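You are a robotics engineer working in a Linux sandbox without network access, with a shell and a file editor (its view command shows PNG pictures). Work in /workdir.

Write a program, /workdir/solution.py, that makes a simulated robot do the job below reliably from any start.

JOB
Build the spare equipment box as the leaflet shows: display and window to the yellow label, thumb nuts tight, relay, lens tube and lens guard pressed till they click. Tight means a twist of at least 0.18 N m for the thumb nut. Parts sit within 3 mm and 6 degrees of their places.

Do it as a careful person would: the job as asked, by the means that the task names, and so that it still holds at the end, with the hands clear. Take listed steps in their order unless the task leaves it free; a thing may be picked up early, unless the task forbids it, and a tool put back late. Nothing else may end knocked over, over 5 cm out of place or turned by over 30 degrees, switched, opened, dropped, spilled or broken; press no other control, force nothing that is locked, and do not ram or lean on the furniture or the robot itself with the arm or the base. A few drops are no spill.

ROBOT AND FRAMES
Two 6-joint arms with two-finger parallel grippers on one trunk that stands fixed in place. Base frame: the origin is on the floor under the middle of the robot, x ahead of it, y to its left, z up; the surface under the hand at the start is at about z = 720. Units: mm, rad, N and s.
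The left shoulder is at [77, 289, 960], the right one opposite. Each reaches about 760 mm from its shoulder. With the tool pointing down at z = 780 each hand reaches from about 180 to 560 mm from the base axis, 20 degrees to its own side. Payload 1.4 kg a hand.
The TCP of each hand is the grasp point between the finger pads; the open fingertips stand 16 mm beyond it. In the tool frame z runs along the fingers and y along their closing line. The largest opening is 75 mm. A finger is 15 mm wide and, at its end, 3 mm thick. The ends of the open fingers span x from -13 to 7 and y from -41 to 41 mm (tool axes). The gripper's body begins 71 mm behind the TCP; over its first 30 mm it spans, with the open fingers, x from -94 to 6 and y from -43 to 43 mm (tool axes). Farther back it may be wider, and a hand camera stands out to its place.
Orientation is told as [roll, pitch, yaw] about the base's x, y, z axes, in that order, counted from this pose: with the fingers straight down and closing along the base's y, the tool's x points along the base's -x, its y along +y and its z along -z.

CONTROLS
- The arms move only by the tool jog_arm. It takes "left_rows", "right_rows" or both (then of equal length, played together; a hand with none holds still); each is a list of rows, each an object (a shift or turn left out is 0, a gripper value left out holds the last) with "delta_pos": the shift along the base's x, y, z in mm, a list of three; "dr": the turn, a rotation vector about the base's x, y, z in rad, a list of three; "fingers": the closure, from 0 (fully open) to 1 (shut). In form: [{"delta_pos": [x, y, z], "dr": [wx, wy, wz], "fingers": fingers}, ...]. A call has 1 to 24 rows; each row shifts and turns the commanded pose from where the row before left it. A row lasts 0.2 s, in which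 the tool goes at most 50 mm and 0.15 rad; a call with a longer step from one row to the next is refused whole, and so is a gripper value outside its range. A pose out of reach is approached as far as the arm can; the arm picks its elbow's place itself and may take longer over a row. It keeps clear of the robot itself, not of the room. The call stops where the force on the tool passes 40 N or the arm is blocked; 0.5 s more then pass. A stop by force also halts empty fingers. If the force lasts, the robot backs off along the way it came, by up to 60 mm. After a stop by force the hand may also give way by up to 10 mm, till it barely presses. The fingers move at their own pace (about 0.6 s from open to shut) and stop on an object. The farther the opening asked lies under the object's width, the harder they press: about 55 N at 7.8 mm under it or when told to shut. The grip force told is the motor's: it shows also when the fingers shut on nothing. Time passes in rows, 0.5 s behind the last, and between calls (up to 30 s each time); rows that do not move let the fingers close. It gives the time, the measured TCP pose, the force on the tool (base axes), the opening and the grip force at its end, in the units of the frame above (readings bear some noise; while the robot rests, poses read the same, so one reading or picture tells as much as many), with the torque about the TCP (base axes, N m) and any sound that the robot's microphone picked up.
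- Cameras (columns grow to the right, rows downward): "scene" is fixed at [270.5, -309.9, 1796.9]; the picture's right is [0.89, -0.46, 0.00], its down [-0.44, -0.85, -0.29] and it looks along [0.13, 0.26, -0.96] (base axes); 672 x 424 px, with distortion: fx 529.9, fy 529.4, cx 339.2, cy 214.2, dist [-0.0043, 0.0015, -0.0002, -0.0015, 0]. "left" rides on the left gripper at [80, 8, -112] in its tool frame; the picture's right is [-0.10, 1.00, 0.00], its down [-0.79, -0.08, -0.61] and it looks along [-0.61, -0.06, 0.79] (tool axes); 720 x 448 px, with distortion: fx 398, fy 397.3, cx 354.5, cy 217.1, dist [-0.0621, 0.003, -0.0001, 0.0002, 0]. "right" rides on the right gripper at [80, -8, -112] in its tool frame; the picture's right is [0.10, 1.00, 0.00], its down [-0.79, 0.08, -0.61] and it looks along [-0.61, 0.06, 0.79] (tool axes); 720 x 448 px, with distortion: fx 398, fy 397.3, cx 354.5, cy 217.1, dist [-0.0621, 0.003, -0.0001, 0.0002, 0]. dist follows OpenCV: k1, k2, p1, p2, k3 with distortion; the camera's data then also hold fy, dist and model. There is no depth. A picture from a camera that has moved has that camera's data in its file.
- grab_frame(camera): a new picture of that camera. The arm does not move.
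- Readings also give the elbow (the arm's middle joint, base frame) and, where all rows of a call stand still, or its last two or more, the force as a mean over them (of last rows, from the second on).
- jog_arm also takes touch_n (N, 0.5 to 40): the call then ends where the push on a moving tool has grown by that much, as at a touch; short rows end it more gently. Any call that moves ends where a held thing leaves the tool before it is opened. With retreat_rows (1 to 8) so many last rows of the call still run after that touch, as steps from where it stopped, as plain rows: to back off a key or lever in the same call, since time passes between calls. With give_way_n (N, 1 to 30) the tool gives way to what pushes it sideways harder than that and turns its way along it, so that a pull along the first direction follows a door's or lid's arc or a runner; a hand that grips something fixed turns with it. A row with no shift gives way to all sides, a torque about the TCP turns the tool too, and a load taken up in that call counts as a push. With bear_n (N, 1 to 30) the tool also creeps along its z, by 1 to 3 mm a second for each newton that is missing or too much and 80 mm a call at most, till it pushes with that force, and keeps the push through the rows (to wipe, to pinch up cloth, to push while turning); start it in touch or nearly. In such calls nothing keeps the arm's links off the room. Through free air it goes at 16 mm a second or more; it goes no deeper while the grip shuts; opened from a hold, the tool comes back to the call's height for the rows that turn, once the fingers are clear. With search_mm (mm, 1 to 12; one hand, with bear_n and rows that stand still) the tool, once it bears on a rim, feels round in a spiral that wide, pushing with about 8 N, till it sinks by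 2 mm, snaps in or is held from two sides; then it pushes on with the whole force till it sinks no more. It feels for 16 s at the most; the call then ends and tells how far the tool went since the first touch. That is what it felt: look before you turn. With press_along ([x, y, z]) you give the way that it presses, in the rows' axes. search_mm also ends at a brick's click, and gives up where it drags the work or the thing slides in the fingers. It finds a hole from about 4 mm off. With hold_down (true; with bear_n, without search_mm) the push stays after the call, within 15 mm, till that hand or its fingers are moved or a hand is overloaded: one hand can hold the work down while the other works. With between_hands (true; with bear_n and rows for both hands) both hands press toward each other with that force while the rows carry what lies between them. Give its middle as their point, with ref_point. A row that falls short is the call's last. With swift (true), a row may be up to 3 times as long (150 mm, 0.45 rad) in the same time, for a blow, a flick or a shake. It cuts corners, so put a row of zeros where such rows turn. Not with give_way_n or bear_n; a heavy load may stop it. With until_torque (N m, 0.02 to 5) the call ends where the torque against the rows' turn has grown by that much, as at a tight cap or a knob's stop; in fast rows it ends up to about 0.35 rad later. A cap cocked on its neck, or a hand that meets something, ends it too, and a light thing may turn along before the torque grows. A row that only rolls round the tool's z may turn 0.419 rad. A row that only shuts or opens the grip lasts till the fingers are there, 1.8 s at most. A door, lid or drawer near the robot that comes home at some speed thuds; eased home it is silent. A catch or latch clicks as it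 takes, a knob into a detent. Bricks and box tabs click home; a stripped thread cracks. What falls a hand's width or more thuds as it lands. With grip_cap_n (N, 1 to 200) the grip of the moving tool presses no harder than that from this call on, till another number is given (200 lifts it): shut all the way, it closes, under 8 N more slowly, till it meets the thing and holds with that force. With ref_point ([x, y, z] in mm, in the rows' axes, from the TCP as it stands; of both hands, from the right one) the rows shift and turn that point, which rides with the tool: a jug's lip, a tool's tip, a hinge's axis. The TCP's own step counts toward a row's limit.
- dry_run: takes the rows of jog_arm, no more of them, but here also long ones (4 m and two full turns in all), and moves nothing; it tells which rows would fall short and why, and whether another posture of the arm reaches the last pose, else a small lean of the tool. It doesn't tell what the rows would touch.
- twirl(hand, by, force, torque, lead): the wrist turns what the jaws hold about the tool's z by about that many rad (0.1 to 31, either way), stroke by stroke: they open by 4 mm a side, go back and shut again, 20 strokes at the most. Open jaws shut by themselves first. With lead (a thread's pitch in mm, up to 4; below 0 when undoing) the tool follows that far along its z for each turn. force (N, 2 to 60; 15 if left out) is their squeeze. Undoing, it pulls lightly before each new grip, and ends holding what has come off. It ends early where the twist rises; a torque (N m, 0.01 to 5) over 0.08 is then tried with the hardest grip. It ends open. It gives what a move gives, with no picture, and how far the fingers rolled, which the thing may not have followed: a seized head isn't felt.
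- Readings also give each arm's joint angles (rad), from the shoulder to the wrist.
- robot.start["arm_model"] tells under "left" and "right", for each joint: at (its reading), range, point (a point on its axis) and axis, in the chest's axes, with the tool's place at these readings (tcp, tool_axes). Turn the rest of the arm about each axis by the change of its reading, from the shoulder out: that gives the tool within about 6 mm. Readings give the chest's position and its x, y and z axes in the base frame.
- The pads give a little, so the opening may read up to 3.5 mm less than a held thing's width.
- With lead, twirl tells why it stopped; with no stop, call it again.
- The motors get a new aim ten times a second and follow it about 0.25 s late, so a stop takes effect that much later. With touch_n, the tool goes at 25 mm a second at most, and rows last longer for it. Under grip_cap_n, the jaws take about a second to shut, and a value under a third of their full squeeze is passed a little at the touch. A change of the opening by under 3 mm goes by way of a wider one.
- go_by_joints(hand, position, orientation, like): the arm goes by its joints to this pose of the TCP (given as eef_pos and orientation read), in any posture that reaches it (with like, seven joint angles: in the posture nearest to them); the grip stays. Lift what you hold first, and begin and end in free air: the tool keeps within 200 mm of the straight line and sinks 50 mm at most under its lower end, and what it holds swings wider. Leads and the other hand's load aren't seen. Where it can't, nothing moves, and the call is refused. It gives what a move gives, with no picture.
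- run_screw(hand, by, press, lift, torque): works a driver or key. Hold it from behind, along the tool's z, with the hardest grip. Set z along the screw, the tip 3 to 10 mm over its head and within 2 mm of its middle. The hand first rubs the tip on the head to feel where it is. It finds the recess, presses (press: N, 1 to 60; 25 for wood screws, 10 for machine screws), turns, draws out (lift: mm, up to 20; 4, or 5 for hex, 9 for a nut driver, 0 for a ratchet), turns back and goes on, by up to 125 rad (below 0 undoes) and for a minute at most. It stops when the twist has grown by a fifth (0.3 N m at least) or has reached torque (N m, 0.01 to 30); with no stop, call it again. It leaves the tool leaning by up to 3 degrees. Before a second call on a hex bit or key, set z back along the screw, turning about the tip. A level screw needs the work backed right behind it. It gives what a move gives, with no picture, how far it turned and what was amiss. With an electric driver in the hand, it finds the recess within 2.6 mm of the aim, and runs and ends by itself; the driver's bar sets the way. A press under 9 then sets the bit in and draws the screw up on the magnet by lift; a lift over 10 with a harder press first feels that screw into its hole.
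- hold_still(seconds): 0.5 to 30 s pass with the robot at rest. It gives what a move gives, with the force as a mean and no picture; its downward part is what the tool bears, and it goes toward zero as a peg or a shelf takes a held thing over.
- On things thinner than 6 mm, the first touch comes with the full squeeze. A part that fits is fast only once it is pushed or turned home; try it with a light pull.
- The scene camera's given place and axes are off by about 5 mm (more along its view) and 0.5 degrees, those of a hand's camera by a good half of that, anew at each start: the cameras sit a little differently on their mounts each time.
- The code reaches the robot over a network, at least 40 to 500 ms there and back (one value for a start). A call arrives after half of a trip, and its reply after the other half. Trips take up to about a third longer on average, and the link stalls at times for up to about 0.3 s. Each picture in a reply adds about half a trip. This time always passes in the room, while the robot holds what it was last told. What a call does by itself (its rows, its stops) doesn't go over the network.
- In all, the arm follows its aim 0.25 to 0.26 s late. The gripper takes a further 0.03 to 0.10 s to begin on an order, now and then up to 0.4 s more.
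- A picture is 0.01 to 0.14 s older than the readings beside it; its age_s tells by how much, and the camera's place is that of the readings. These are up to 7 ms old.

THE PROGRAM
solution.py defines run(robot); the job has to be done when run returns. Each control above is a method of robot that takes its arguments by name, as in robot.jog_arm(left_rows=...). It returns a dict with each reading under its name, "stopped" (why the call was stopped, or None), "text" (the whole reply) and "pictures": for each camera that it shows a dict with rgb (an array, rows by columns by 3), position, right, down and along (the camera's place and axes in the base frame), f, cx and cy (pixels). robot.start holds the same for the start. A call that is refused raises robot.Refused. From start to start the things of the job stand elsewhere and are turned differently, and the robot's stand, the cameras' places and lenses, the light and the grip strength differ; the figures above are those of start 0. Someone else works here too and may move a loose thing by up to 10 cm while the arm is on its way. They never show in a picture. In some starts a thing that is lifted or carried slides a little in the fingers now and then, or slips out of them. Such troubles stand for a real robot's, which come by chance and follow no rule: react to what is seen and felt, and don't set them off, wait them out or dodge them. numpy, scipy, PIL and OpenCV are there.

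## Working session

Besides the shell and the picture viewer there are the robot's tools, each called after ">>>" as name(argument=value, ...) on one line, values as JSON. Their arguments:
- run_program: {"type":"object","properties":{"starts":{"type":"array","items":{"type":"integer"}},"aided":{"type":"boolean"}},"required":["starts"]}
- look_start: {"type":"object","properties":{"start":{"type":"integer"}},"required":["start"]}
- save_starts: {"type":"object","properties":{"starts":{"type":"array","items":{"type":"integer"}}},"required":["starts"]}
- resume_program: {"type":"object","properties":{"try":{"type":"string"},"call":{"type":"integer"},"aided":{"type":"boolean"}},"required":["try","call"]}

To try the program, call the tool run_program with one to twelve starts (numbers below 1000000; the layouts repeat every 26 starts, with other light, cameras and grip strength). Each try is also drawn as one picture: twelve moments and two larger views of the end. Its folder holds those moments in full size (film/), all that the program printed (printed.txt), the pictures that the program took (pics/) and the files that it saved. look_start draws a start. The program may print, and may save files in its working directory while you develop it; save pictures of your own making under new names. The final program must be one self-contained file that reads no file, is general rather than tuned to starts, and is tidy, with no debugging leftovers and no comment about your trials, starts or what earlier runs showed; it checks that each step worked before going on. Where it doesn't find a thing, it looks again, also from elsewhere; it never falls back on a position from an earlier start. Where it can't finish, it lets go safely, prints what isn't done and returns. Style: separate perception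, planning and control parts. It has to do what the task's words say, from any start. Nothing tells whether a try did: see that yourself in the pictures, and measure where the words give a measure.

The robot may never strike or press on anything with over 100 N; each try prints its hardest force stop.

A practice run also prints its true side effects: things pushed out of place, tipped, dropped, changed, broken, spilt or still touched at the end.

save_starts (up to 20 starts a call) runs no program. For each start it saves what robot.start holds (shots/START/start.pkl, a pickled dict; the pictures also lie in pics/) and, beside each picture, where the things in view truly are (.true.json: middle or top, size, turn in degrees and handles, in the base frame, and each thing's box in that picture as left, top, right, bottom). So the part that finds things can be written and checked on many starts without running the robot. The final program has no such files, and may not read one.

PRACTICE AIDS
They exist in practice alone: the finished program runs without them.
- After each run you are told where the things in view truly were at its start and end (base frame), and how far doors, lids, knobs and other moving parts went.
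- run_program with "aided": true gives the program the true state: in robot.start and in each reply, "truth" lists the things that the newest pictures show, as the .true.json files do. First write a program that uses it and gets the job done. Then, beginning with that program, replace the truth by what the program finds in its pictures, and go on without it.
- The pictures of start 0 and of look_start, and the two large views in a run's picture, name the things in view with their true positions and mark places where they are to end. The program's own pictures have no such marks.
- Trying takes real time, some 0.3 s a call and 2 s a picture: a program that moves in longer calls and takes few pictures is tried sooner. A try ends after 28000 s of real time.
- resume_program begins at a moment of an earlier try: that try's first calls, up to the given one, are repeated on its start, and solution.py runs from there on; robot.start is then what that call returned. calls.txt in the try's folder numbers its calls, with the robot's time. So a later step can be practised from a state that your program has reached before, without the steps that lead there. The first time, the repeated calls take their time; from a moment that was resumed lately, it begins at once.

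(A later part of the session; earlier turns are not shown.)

>>> run_program(starts=[164,165,180,157,158,162,167,168,170,171,175], aided=true)

```text
start 164: the program ran to its end; ended at 2335 s after 1092 calls; force stops 0; side effects: none; picture: runs/039_start164/film.png
truly, at the start (base frame, mm): stud bracket middle [530.0, -42.0, 771.0], turned -90.0 degrees; damper middle [619.0, 88.0, 727.0], turned 91.0 degrees; spacer sleeve middle [395.0, 16.0, 743.0], turned 44.0 degrees; damper middle [392.0, -69.0, 727.0], turned -102.0 degrees; spacer sleeve middle [400.0, 270.0, 743.0], turned -139.0 degrees; damper middle [626.0, -51.0, 727.0], turned 18.0 degrees; spacer sleeve middle [468.0, 144.0, 743.0], turned 178.0 degrees; damper middle [455.0, -182.0, 727.0], turned 33.0 degrees; spacer sleeve middle [449.0, 46.0, 743.0], turned -103.0 degrees; carrier plate middle [603.0, 202.0, 727.0], turned -22.0 degrees; spare gauge middle [272.0, -303.0, 741.0], turned -82.0 degrees; backup cell middle [496.0, -167.0, 737.0], turned -57.0 degrees; drier cartridge middle [390.0, 228.0, 737.0], turned -18.0 degrees; hood middle [664.0, -298.0, 755.0], turned 7.0 degrees; thumb nut middle [674.0, -159.0, 727.0], turned 109.0 degrees; thumb nut middle [301.0, -380.0, 727.0], turned 97.0 degrees
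truly, at the end (base frame, mm): stud bracket middle [362.0, -29.0, 771.0], turned -33.0 degrees; spacer sleeve middle [336.0, 36.0, 783.0], turned 40.0 degrees; spacer sleeve middle [291.0, -30.0, 783.0], turned 145.0 degrees; carrier plate middle [361.0, -29.0, 762.0], turned -34.0 degrees; spare gauge middle [347.0, -51.0, 781.0], turned -34.0 degrees; hood middle [362.0, -29.0, 794.0], turned -34.0 degrees; thumb nut middle [388.0, -94.0, 816.0], turned 80.0 degrees; thumb nut middle [432.0, -27.0, 816.0], turned 163.0 degrees; thumb nut middle [291.0, -30.0, 816.0], turned -2.0 degrees; thumb nut middle [335.0, 36.0, 816.0], turned 7.0 degrees; lens tube middle [347.0, -51.0, 808.0], turned -14.0 degrees; lens guard middle [347.0, -51.0, 819.0], turned -43.0 degrees
The box is built. Relay, lens tube and lens guard clicked; the nuts were tightened to 0.41, 0.46, 0.39, 0.48 N m.
calls 1092 pics 335 cpu 173 troubles ['120:the nut is not where it was']

start 165: the program ran to its end; ended at 1973 s after 1151 calls; force stops 0; side effects: none; picture: runs/039_start165/film.png
truly, at the start (base frame, mm): stud bracket middle [562.0, -135.0, 771.0], turned -88.0 degrees; damper middle [471.0, -77.0, 727.0], turned 51.0 degrees; spacer sleeve middle [789.0, 160.0, 743.0], turned 22.0 degrees; damper middle [523.0, 58.0, 727.0], turned 17.0 degrees; spacer sleeve middle [322.0, 46.0, 743.0], turned -54.0 degrees; damper middle [411.0, -68.0, 727.0], turned 21.0 degrees; spacer sleeve middle [447.0, 121.0, 743.0], turned -13.0 degrees; damper middle [478.0, -15.0, 727.0], turned -98.0 degrees; spacer sleeve middle [502.0, 96.0, 743.0], turned -60.0 degrees; carrier plate middle [678.0, 71.0, 727.0], turned -58.0 degrees; spare gauge middle [604.0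, -312.0, 741.0], turned 105.0 degrees; backup cell middle [689.0, -54.0, 737.0], turned 45.0 degrees; drier cartridge middle [368.0, 116.0, 737.0], turned -121.0 degrees; hood middle [377.0, -197.0, 755.0], turned 103.0 degrees; thumb nut middle [666.0, -159.0, 727.0], turned -120.0 degrees; thumb nut middle [421.0, -502.0, 727.0], turned 58.0 degrees
truly, at the end (base frame, mm): stud bracket middle [431.0, -169.0, 771.0], turned -40.0 degrees; damper middle [361.0, -163.0, 747.0], turned -58.0 degrees; spacer sleeve middle [449.0, -237.0, 783.0], turned -101.0 degrees; spacer sleeve middle [413.0, -101.0, 783.0], turned -35.0 degrees; damper middle [412.0, -102.0, 747.0], turned 15.0 degrees; spacer sleeve middle [362.0, -162.0, 783.0], turned -38.0 degrees; carrier plate middle [430.0, -170.0, 762.0], turned -40.0 degrees; spare gauge middle [414.0, -190.0, 781.0], turned -40.0 degrees; backup cell middle [451.0, -150.0, 777.0], turned 90.0 degrees; hood middle [431.0, -169.0, 794.0], turned -40.0 degrees; thumb nut middle [450.0, -237.0, 816.0], turned 173.0 degrees; thumb nut middle [501.0, -176.0, 816.0], turned 56.0 degrees; thumb nut middle [361.0, -162.0, 816.0], turned 114.0 degrees; thumb nut middle [413.0, -101.0, 816.0], turned 9.0 degrees; lens tube middle [414.0, -190.0, 808.0], turned 8.0 degrees; relay middle [425.0, -127.0, 775.0], turned 139.0 degrees
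The box is built. Relay, lens tube and lens guard clicked; the nuts were tightened to 0.47, 0.40, 0.44, 0.52 N m.
calls 1151 pics 362 cpu 189 troubles []

start 180: the program ran to its end; ended at 1851 s after 1008 calls; force stops 0; side effects: none; picture: runs/039_start180/film.png
truly, at the start (base frame, mm): stud bracket middle [515.0, 33.0, 771.0], turned -98.0 degrees; damper middle [371.0, 123.0, 727.0], turned 77.0 degrees; spacer sleeve middle [367.0, -69.0, 743.0], turned 175.0 degrees; damper middle [629.0, 72.0, 727.0], turned -73.0 degrees; spacer sleeve middle [412.0, 362.0, 743.0], turned 51.0 degrees; damper middle [308.0, 232.0, 727.0], turned 61.0 degrees; spacer sleeve middle [389.0, 323.0, 743.0], turned -140.0 degrees; damper middle [425.0, 245.0, 727.0], turned -48.0 degrees; spacer sleeve middle [576.0, 208.0, 743.0], turned 171.0 degrees; carrier plate middle [623.0, 292.0, 727.0], turned -8.0 degrees; spare gauge middle [569.0, -143.0, 741.0], turned 86.0 degrees; backup cell middle [549.0, -213.0, 737.0], turned -98.0 degrees; drier cartridge middle [417.0, -104.0, 737.0], turned -118.0 degrees; hood middle [676.0, -328.0, 755.0], turned 113.0 degrees; thumb nut middle [306.0, -21.0, 727.0], turned 122.0 degrees; thumb nut middle [684.0, -71.0, 727.0], turned 2.0 degrees
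truly, at the end (base frame, mm): stud bracket middle [344.0, -27.0, 771.0], turned -119.0 degrees; carrier plate middle [344.0, -27.0, 762.0], turned -119.0 degrees; spare gauge middle [322.0, -14.0, 781.0], turned -119.0 degrees; hood middle [344.0, -26.0, 794.0], turned -119.0 degrees; thumb nut middle [351.0, -97.0, 816.0], turned 57.0 degrees; thumb nut middle [281.0, -58.0, 816.0], turned -19.0 degrees; thumb nut middle [338.0, 43.0, 816.0], turned 140.0 degrees; thumb nut middle [408.0, 4.0, 816.0], turned 37.0 degrees; lens tube middle [322.0, -14.0, 808.0], turned -95.0 degrees; drive roller middle [461.0, 469.0, 740.0], turned 180.0 degrees; steel roller middle [528.0, 475.0, 740.0], turned 180.0 degrees
The box is built. Relay, lens tube and lens guard clicked; the nuts were tightened to 0.45, 0.38, 0.42, 0.49 N m.
calls 1008 pics 313 cpu 153 troubles []

start 157: the program ran to its end; ended at 1945 s after 1010 calls; force stops 0; side effects: none; picture: runs/039_start157/film.png
truly, at the start (base frame, mm): stud bracket middle [500.0, 33.0, 771.0], turned -89.0 degrees; damper middle [416.0, 314.0, 727.0], turned -153.0 degrees; spacer sleeve middle [436.0, 276.0, 743.0], turned -44.0 degrees; damper middle [297.0, 52.0, 727.0], turned -64.0 degrees; spacer sleeve middle [664.0, -60.0, 743.0], turned 171.0 degrees; damper middle [534.0, 275.0, 727.0], turned 130.0 degrees; spacer sleeve middle [624.0, 83.0, 743.0], turned 56.0 degrees; damper middle [412.0, -26.0, 727.0], turned -131.0 degrees; spacer sleeve middle [695.0, 57.0, 743.0], turned 160.0 degrees; carrier plate middle [631.0, 214.0, 727.0], turned -84.0 degrees; spare gauge middle [504.0, -232.0, 741.0], turned -71.0 degrees; backup cell middle [461.0, -120.0, 737.0], turned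 114.0 degrees; drier cartridge middle [441.0, 205.0, 737.0], turned 97.0 degrees; hood middle [613.0, -198.0, 755.0], turned -92.0 degrees; thumb nut middle [451.0, -353.0, 727.0], turned -116.0 degrees; thumb nut middle [590.0, -354.0, 727.0], turned 180.0 degrees
truly, at the end (base frame, mm): stud bracket middle [346.0, 17.0, 771.0], turned -24.0 degrees; carrier plate middle [346.0, 17.0, 762.0], turned -24.0 degrees; hood middle [346.0, 17.0, 794.0], turned -24.0 degrees; thumb nut middle [277.0, 4.0, 816.0], turned -99.0 degrees; thumb nut middle [382.0, -43.0, 816.0], turned -79.0 degrees; thumb nut middle [415.0, 29.0, 816.0], turned -134.0 degrees; lens tube middle [335.0, -6.0, 808.0], turned -47.0 degrees; lens guard middle [335.0, -6.0, 819.0], turned -153.0 degrees; drive roller middle [461.0, 469.0, 740.0], turned 180.0 degrees; steel roller middle [528.0, 475.0, 740.0], turned 180.0 degrees; steel roller middle [594.0, 475.0, 740.0], turned 180.0 degrees
The box is built. Relay, lens tube and lens guard clicked; the nuts were tightened to 0.50, 0.47, 0.38, 0.50 N m.
calls 1010 pics 311 cpu 148 troubles []

start 158: the program ran to its end; ended at 387 s after 183 calls; force stops 0; side effects: none; picture: runs/039_start158/film.png
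truly, at the start (base frame, mm): stud bracket middle [597.0, -18.0, 771.0], turned -145.0 degrees; damper middle [323.0, 281.0, 727.0], turned 72.0 degrees; spacer sleeve middle [446.0, 238.0, 743.0], turned -166.0 degrees; damper middle [332.0, 14.0, 727.0], turned 136.0 degrees; spacer sleeve middle [483.0, 117.0, 743.0], turned -41.0 degrees; damper middle [372.0, 285.0, 727.0], turned 72.0 degrees; spacer sleeve middle [452.0, 4.0, 743.0], turned -157.0 degrees; damper middle [326.0, -100.0, 727.0], turned 75.0 degrees; spacer sleeve middle [646.0, 136.0, 743.0], turned 175.0 degrees; carrier plate middle [596.0, 250.0, 727.0], turned -94.0 degrees; backup cell middle [537.0, 113.0, 737.0], turned 34.0 degrees; drier cartridge middle [404.0, 46.0, 737.0], turned 73.0 degrees; hood middle [572.0, -215.0, 755.0], turned -174.0 degrees; thumb nut middle [410.0, -9.0, 727.0], turned 175.0 degrees; thumb nut middle [435.0, -159.0, 727.0], turned -21.0 degrees; thumb nut middle [431.0, -108.0, 727.0], turned 25.0 degrees
truly, at the end (base frame, mm): stud bracket middle [331.0, 3.0, 771.0], turned 120.0 degrees; spacer sleeve middle [446.0, 238.0, 743.0], turned -166.0 degrees; damper middle [362.0, -187.0, 727.0], turned 107.0 degrees; spacer sleeve middle [483.0, 117.0, 743.0], turned -41.0 degrees; spacer sleeve middle [337.0, -248.0, 743.0], turned 120.0 degrees; damper middle [319.0, -102.0, 727.0], turned 87.0 degrees; spacer sleeve middle [646.0, 136.0, 743.0], turned 175.0 degrees; carrier plate middle [596.0, 250.0, 727.0], turned -94.0 degrees; spare gauge middle [596.0, -362.0, 741.0], turned -98.0 degrees; backup cell middle [537.0, 113.0, 737.0], turned 34.0 degrees; hood middle [572.0, -215.0, 755.0], turned -174.0 degrees; thumb nut middle [435.0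, -159.0, 727.0], turned -21.0 degrees; thumb nut middle [433.0, -235.0, 727.0], turned 7.0 degrees; thumb nut middle [523.0, -412.0, 727.0], turned 16.0 degrees; relay middle [282.0, -181.0, 735.0], turned -168.0 degrees; lens guard middle [440.0, 188.0, 727.0], turned 86.0 degrees
Stopped: the damper is out of reach. Not fitted: damper, damper, damper, damper, plate, gauge, relay, cell, drier, tube, sleeve, sleeve, sleeve, sleeve, hood, nut, nut, nut, nut, guard.
calls 183 pics 67 cpu 99 troubles ['159:the right hand did not get to its place: out of reach', '181:the damper is out of reach']

start 162: the program ran to its end; ended at 2275 s after 1107 calls; force stops 0; side effects: none; picture: runs/039_start162/film.png
truly, at the start (base frame, mm): stud bracket middle [561.0, -114.0, 771.0], turned -21.0 degrees; damper middle [636.0, 228.0, 727.0], turned -133.0 degrees; spacer sleeve middle [372.0, 133.0, 743.0], turned -15.0 degrees; damper middle [628.0, -1.0, 727.0], turned -152.0 degrees; spacer sleeve middle [255.0, 224.0, 743.0], turned 92.0 degrees; damper middle [345.0, -159.0, 727.0], turned 74.0 degrees; spacer sleeve middle [360.0, 211.0, 743.0], turned 68.0 degrees; damper middle [352.0, -45.0, 727.0], turned 171.0 degrees; spacer sleeve middle [418.0, -87.0, 743.0], turned 69.0 degrees; carrier plate middle [601.0, 122.0, 727.0], turned -94.0 degrees; spare gauge middle [531.0, -522.0, 741.0], turned 141.0 degrees; backup cell middle [473.0, 121.0, 737.0], turned 10.0 degrees; drier cartridge middle [525.0, 11.0, 737.0], turned -99.0 degrees; hood middle [610.0, -325.0, 755.0], turned -90.0 degrees; thumb nut middle [486.0, -410.0, 727.0], turned 11.0 degrees; thumb nut middle [355.0, -230.0, 727.0], turned 34.0 degrees
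truly, at the end (base frame, mm): stud bracket middle [353.0, -13.0, 771.0], turned 10.0 degrees; spare gauge middle [358.0, -38.0, 781.0], turned 10.0 degrees; hood middle [352.0, -12.0, 794.0], turned 10.0 degrees; thumb nut middle [303.0, -63.0, 816.0], turned 18.0 degrees; thumb nut middle [289.0, 16.0, 816.0], turned 33.0 degrees; thumb nut middle [417.0, -42.0, 816.0], turned -122.0 degrees; thumb nut middle [403.0, 36.0, 816.0], turned -116.0 degrees; lens tube middle [358.0, -38.0, 808.0], turned 143.0 degrees; lens guard middle [358.0, -38.0, 819.0], turned -88.0 degrees; brown narrow brick middle [-158.0, -480.0, 748.0], turned 178.0 degrees
The box is built. Relay, lens tube and lens guard clicked; the nuts were tightened to 0.45, 0.40, 0.41, 0.46 N m.
calls 1107 pics 342 cpu 165 troubles ['168:the damper is not where it was']

start 167: the program ran to its end; ended at 1969 s after 1070 calls; force stops 0; side effects: none; picture: runs/039_start167/film.png
truly, at the start (base frame, mm): stud bracket middle [501.0, 19.0, 771.0], turned -90.0 degrees; damper middle [348.0, 318.0, 727.0], turned 81.0 degrees; spacer sleeve middle [665.0, 52.0, 743.0], turned 47.0 degrees; damper middle [298.0, 244.0, 727.0], turned 86.0 degrees; spacer sleeve middle [733.0, 304.0, 743.0], turned 157.0 degrees; damper middle [318.0, 29.0, 727.0], turned -139.0 degrees; spacer sleeve middle [273.0, 100.0, 743.0], turned 168.0 degrees; damper middle [586.0, 20.0, 727.0], turned -107.0 degrees; spacer sleeve middle [597.0, 297.0, 743.0], turned 96.0 degrees; carrier plate middle [594.0, 216.0, 727.0], turned -4.0 degrees; spare gauge middle [662.0, -340.0, 741.0], turned 127.0 degrees; backup cell middle [457.0, 197.0, 737.0], turned -142.0 degrees; drier cartridge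 middle [367.0, -95.0, 737.0], turned -41.0 degrees; hood middle [614.0, -183.0, 755.0], turned -81.0 degrees; thumb nut middle [592.0, -52.0, 727.0], turned 18.0 degrees; thumb nut middle [407.0, 32.0, 727.0], turned 79.0 degrees
truly, at the end (base frame, mm): stud bracket middle [333.0, 15.0, 771.0], turned -160.0 degrees; spacer sleeve middle [374.0, 71.0, 783.0], turned 32.0 degrees; damper middle [265.0, 32.0, 747.0], turned -144.0 degrees; carrier plate middle [332.0, 15.0, 762.0], turned -161.0 degrees; spare gauge middle [324.0, 39.0, 781.0], turned -161.0 degrees; hood middle [332.0, 14.0, 794.0], turned -160.0 degrees; thumb nut middle [374.0, 72.0, 816.0], turned -30.0 degrees; thumb nut middle [401.0, -4.0, 816.0], turned -13.0 degrees; thumb nut middle [292.0, -43.0, 816.0], turned -92.0 degrees; thumb nut middle [265.0, 33.0, 816.0], turned -81.0 degrees; lens tube middle [324.0, 39.0, 808.0], turned -110.0 degrees; drive roller middle [461.0, 469.0, 740.0], turned 180.0 degrees; steel roller middle [528.0, 475.0, 740.0], turned 180.0 degrees; steel roller middle [594.0, 475.0, 740.0], turned 180.0 degrees
The box is built. Relay, lens tube and lens guard clicked; the nuts were tightened to 0.48, 0.48, 0.39, 0.47 N m.
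calls 1070 pics 323 cpu 156 troubles []

start 168: the program ran to its end; ended at 1955 s after 1059 calls; force stops 0; side effects: none; picture: runs/039_start168/film.png
truly, at the start (base frame, mm): stud bracket middle [608.0, 13.0, 771.0], turned -175.0 degrees; damper middle [501.0, 182.0, 727.0], turned -152.0 degrees; spacer sleeve middle [370.0, 244.0, 743.0], turned 126.0 degrees; damper middle [638.0, 139.0, 727.0], turned 101.0 degrees; spacer sleeve middle [532.0, -91.0, 743.0], turned 122.0 degrees; damper middle [465.0, 50.0, 727.0], turned -178.0 degrees; spacer sleeve middle [552.0, 102.0, 743.0], turned 53.0 degrees; damper middle [302.0, 280.0, 727.0], turned 114.0 degrees; spacer sleeve middle [351.0, 6.0, 743.0], turned -3.0 degrees; carrier plate middle [691.0, 251.0, 727.0], turned -109.0 degrees; spare gauge middle [517.0, -245.0, 741.0], turned 68.0 degrees; backup cell middle [449.0, -116.0, 737.0], turned 27.0 degrees; drier cartridge middle [331.0, 142.0, 737.0], turned -109.0 degrees; hood middle [684.0, -176.0, 755.0], turned -76.0 degrees; thumb nut middle [509.0, -365.0, 727.0], turned -176.0 degrees; thumb nut middle [575.0, -333.0, 727.0], turned -99.0 degrees
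truly, at the end (base frame, mm): stud bracket middle [336.0, 15.0, 771.0], turned -122.0 degrees; damper middle [400.0, 44.0, 747.0], turned 169.0 degrees; spacer sleeve middle [332.0, 85.0, 783.0], turned 99.0 degrees; spacer sleeve middle [401.0, 44.0, 783.0], turned -22.0 degrees; damper middle [332.0, 86.0, 747.0], turned -171.0 degrees; spacer sleeve middle [271.0, -14.0, 783.0], turned 12.0 degrees; carrier plate middle [336.0, 16.0, 762.0], turned -122.0 degrees; spare gauge middle [314.0, 29.0, 781.0], turned -122.0 degrees; hood middle [336.0, 15.0, 794.0], turned -122.0 degrees; thumb nut middle [339.0, -55.0, 816.0], turned -170.0 degrees; thumb nut middle [332.0, 86.0, 816.0], turned 29.0 degrees; thumb nut middle [400.0, 44.0, 816.0], turned -11.0 degrees; thumb nut middle [271.0, -13.0, 816.0], turned -136.0 degrees; lens tube middle [314.0, 29.0, 808.0], turned -108.0 degrees; relay middle [377.0, 27.0, 775.0], turned -122.0 degrees; lens guard middle [314.0, 29.0, 819.0], turned 33.0 degrees
The box is built. Relay, lens tube and lens guard clicked; the nuts were tightened to 0.44, 0.42, 0.43, 0.44 N m.
calls 1059 pics 325 cpu 156 troubles []

start 170: the program ran to its end; ended at 2148 s after 1134 calls; force stops 0; side effects: none; picture: runs/039_start170/film.png
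truly, at the start (base frame, mm): stud bracket middle [530.0, 8.0, 771.0], turned -90.0 degrees; damper middle [415.0, 116.0, 727.0], turned -109.0 degrees; spacer sleeve middle [654.0, 83.0, 743.0], turned 167.0 degrees; damper middle [391.0, 62.0, 727.0], turned 172.0 degrees; spacer sleeve middle [399.0, 157.0, 743.0], turned 55.0 degrees; damper middle [644.0, 24.0, 727.0], turned 107.0 degrees; spacer sleeve middle [411.0, 4.0, 743.0], turned 22.0 degrees; damper middle [359.0, 13.0, 727.0], turned 94.0 degrees; spacer sleeve middle [624.0, 336.0, 743.0], turned -115.0 degrees; carrier plate middle [599.0, 212.0, 727.0], turned 95.0 degrees; spare gauge middle [644.0, -32.0, 741.0], turned 165.0 degrees; backup cell middle [321.0, 195.0, 737.0], turned -18.0 degrees; drier cartridge middle [372.0, 246.0, 737.0], turned -45.0 degrees; hood middle [601.0, -224.0, 755.0], turned -84.0 degrees; thumb nut middle [363.0, -144.0, 727.0], turned 75.0 degrees; thumb nut middle [563.0, -404.0, 727.0], turned 167.0 degrees
truly, at the end (base frame, mm): stud bracket middle [333.0, 14.0, 771.0], turned -158.0 degrees; carrier plate middle [332.0, 15.0, 762.0], turned -158.0 degrees; spare gauge middle [323.0, 39.0, 781.0], turned -159.0 degrees; hood middle [333.0, 14.0, 794.0], turned -158.0 degrees; thumb nut middle [294.0, -45.0, 816.0], turned 50.0 degrees; thumb nut middle [264.0, 30.0, 816.0], turned -82.0 degrees; thumb nut middle [402.0, -1.0, 816.0], turned 123.0 degrees; thumb nut middle [372.0, 73.0, 816.0], turned 164.0 degrees; lens tube middle [323.0, 39.0, 808.0], turned -113.0 degrees; lens guard middle [323.0, 39.0, 819.0], turned 167.0 degrees; drive roller middle [461.0, 469.0, 740.0], turned 180.0 degrees; brick sensor middle [429.0, 630.0, 741.0],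 turned -90.0 degrees; lock pin middle [430.0, 700.0, 743.0], turned -90.0 degrees; steel roller middle [528.0, 475.0, 740.0], turned 180.0 degrees; lock pin middle [430.0, 745.0, 743.0], turned -90.0 degrees; lock pin middle [430.0, 790.0, 743.0], turned -90.0 degrees
The box is built. Relay, lens tube and lens guard clicked; the nuts were tightened to 0.51, 0.46, 0.38, 0.39 N m.
calls 1134 pics 350 cpu 185 troubles ['325:the plate slipped from the fingers']

start 171: the program ran to its end; ended at 1941 s after 1135 calls; force stops 0; side effects: none; picture: runs/039_start171/film.png
truly, at the start (base frame, mm): stud bracket middle [534.0, -160.0, 771.0], turned -87.0 degrees; damper middle [431.0, 111.0, 727.0], turned 142.0 degrees; spacer sleeve middle [412.0, 34.0, 743.0], turned -132.0 degrees; damper middle [439.0, -35.0, 727.0], turned 92.0 degrees; spacer sleeve middle [348.0, 115.0, 743.0], turned 84.0 degrees; damper middle [472.0, 143.0, 727.0], turned -174.0 degrees; spacer sleeve middle [294.0, -94.0, 743.0], turned 132.0 degrees; damper middle [690.0, -94.0, 727.0], turned -161.0 degrees; spacer sleeve middle [487.0, 69.0, 751.0], turned -99.0 degrees; carrier plate middle [605.0, 58.0, 727.0], turned -127.0 degrees; spare gauge middle [393.0, -270.0, 741.0], turned -153.0 degrees; backup cell middle [468.0, -315.0, 737.0], turned 114.0 degrees; drier cartridge middle [432.0, -133.0, 737.0], turned 23.0 degrees; hood middle [733.0, -469.0, 755.0], turned 18.0 degrees; thumb nut middle [334.0, -556.0, 727.0], turned 152.0 degrees; thumb nut middle [636.0, -241.0, 727.0], turned -136.0 degrees
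truly, at the end (base frame, mm): stud bracket middle [297.0, -81.0, 771.0], turned -84.0 degrees; spacer sleeve middle [330.0, -19.0, 783.0], turned 170.0 degrees; damper middle [331.0, -19.0, 747.0], turned 103.0 degrees; spacer sleeve middle [251.0, -28.0, 783.0], turned 41.0 degrees; damper middle [251.0, -28.0, 747.0], turned -110.0 degrees; carrier plate middle [297.0, -81.0, 762.0], turned -84.0 degrees; spare gauge middle [272.0, -83.0, 781.0], turned -84.0 degrees; hood middle [297.0, -82.0, 794.0], turned -84.0 degrees; thumb nut middle [343.0, -135.0, 816.0], turned -178.0 degrees; thumb nut middle [251.0, -28.0, 816.0], turned -132.0 degrees; thumb nut middle [330.0, -19.0, 816.0], turned 173.0 degrees; thumb nut middle [263.0, -143.0, 816.0], turned 3.0 degrees; lens tube middle [272.0, -83.0, 808.0], turned 33.0 degrees; lens guard middle [272.0, -83.0, 819.0], turned -140.0 degrees; drive roller middle [461.0, 319.0, 740.0], turned 180.0 degrees; steel roller middle [528.0, 325.0, 740.0], turned 180.0 degrees
The box is built. Relay, lens tube and lens guard clicked; the nuts were tightened to 0.38, 0.39, 0.38, 0.47 N m.
calls 1135 pics 349 cpu 180 troubles []

start 175: the program ran to its end; ended at 2148 s after 1058 calls; force stops 0; side effects: none; picture: runs/039_start175/film.png
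truly, at the start (base frame, mm): stud bracket middle [580.0, -69.0, 771.0], turned 90.0 degrees; damper middle [457.0, 208.0, 727.0], turned 114.0 degrees; spacer sleeve middle [601.0, -216.0, 743.0], turned -14.0 degrees; damper middle [504.0, 229.0, 727.0], turned 40.0 degrees; spacer sleeve middle [436.0, -3.0, 743.0], turned 146.0 degrees; damper middle [588.0, 195.0, 727.0], turned -53.0 degrees; spacer sleeve middle [538.0, -194.0, 743.0], turned -104.0 degrees; damper middle [737.0, -162.0, 727.0], turned 172.0 degrees; spacer sleeve middle [378.0, 81.0, 743.0], turned 126.0 degrees; carrier plate middle [678.0, 134.0, 727.0], turned -97.0 degrees; spare gauge middle [421.0, -124.0, 741.0], turned -102.0 degrees; backup cell middle [472.0, 137.0, 737.0], turned -60.0 degrees; drier cartridge middle [494.0, -133.0, 737.0], turned 149.0 degrees; hood middle [591.0, -387.0, 755.0], turned 82.0 degrees; thumb nut middle [405.0, -241.0, 727.0], turned 60.0 degrees; thumb nut middle [256.0, -282.0, 727.0], turned 167.0 degrees
truly, at the end (base frame, mm): stud bracket middle [336.0, -16.0, 771.0], turned 166.0 degrees; damper middle [402.0, 9.0, 747.0], turned 170.0 degrees; damper middle [290.0, 37.0, 747.0], turned -130.0 degrees; carrier plate middle [335.0, -15.0, 762.0], turned 166.0 degrees; spare gauge middle [342.0, 9.0, 781.0], turned 166.0 degrees; hood middle [335.0, -15.0, 794.0], turned 166.0 degrees; thumb nut middle [382.0, -69.0, 816.0], turned 42.0 degrees; thumb nut middle [289.0, 37.0, 816.0], turned 115.0 degrees; thumb nut middle [270.0, -40.0, 816.0], turned 6.0 degrees; thumb nut middle [402.0, 9.0, 816.0], turned 134.0 degrees; lens tube middle [342.0, 9.0, 808.0], turned -158.0 degrees; lens guard middle [342.0, 9.0, 819.0], turned -94.0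 degrees; brown narrow brick middle [-108.0, -480.0, 748.0], turned 178.0 degrees; drive roller middle [511.0, 369.0, 740.0], turned 180.0 degrees; brown narrow brick middle [-120.0, -610.0, 748.0], turned -179.0 degrees; brown narrow brick middle [-110.0, -350.0, 748.0], turned -178.0 degrees
The box is built. Relay, lens tube and lens guard clicked; the nuts were tightened to 0.44, 0.42, 0.42, 0.46 N m.
calls 1058 pics 322 cpu 155 troubles []
```

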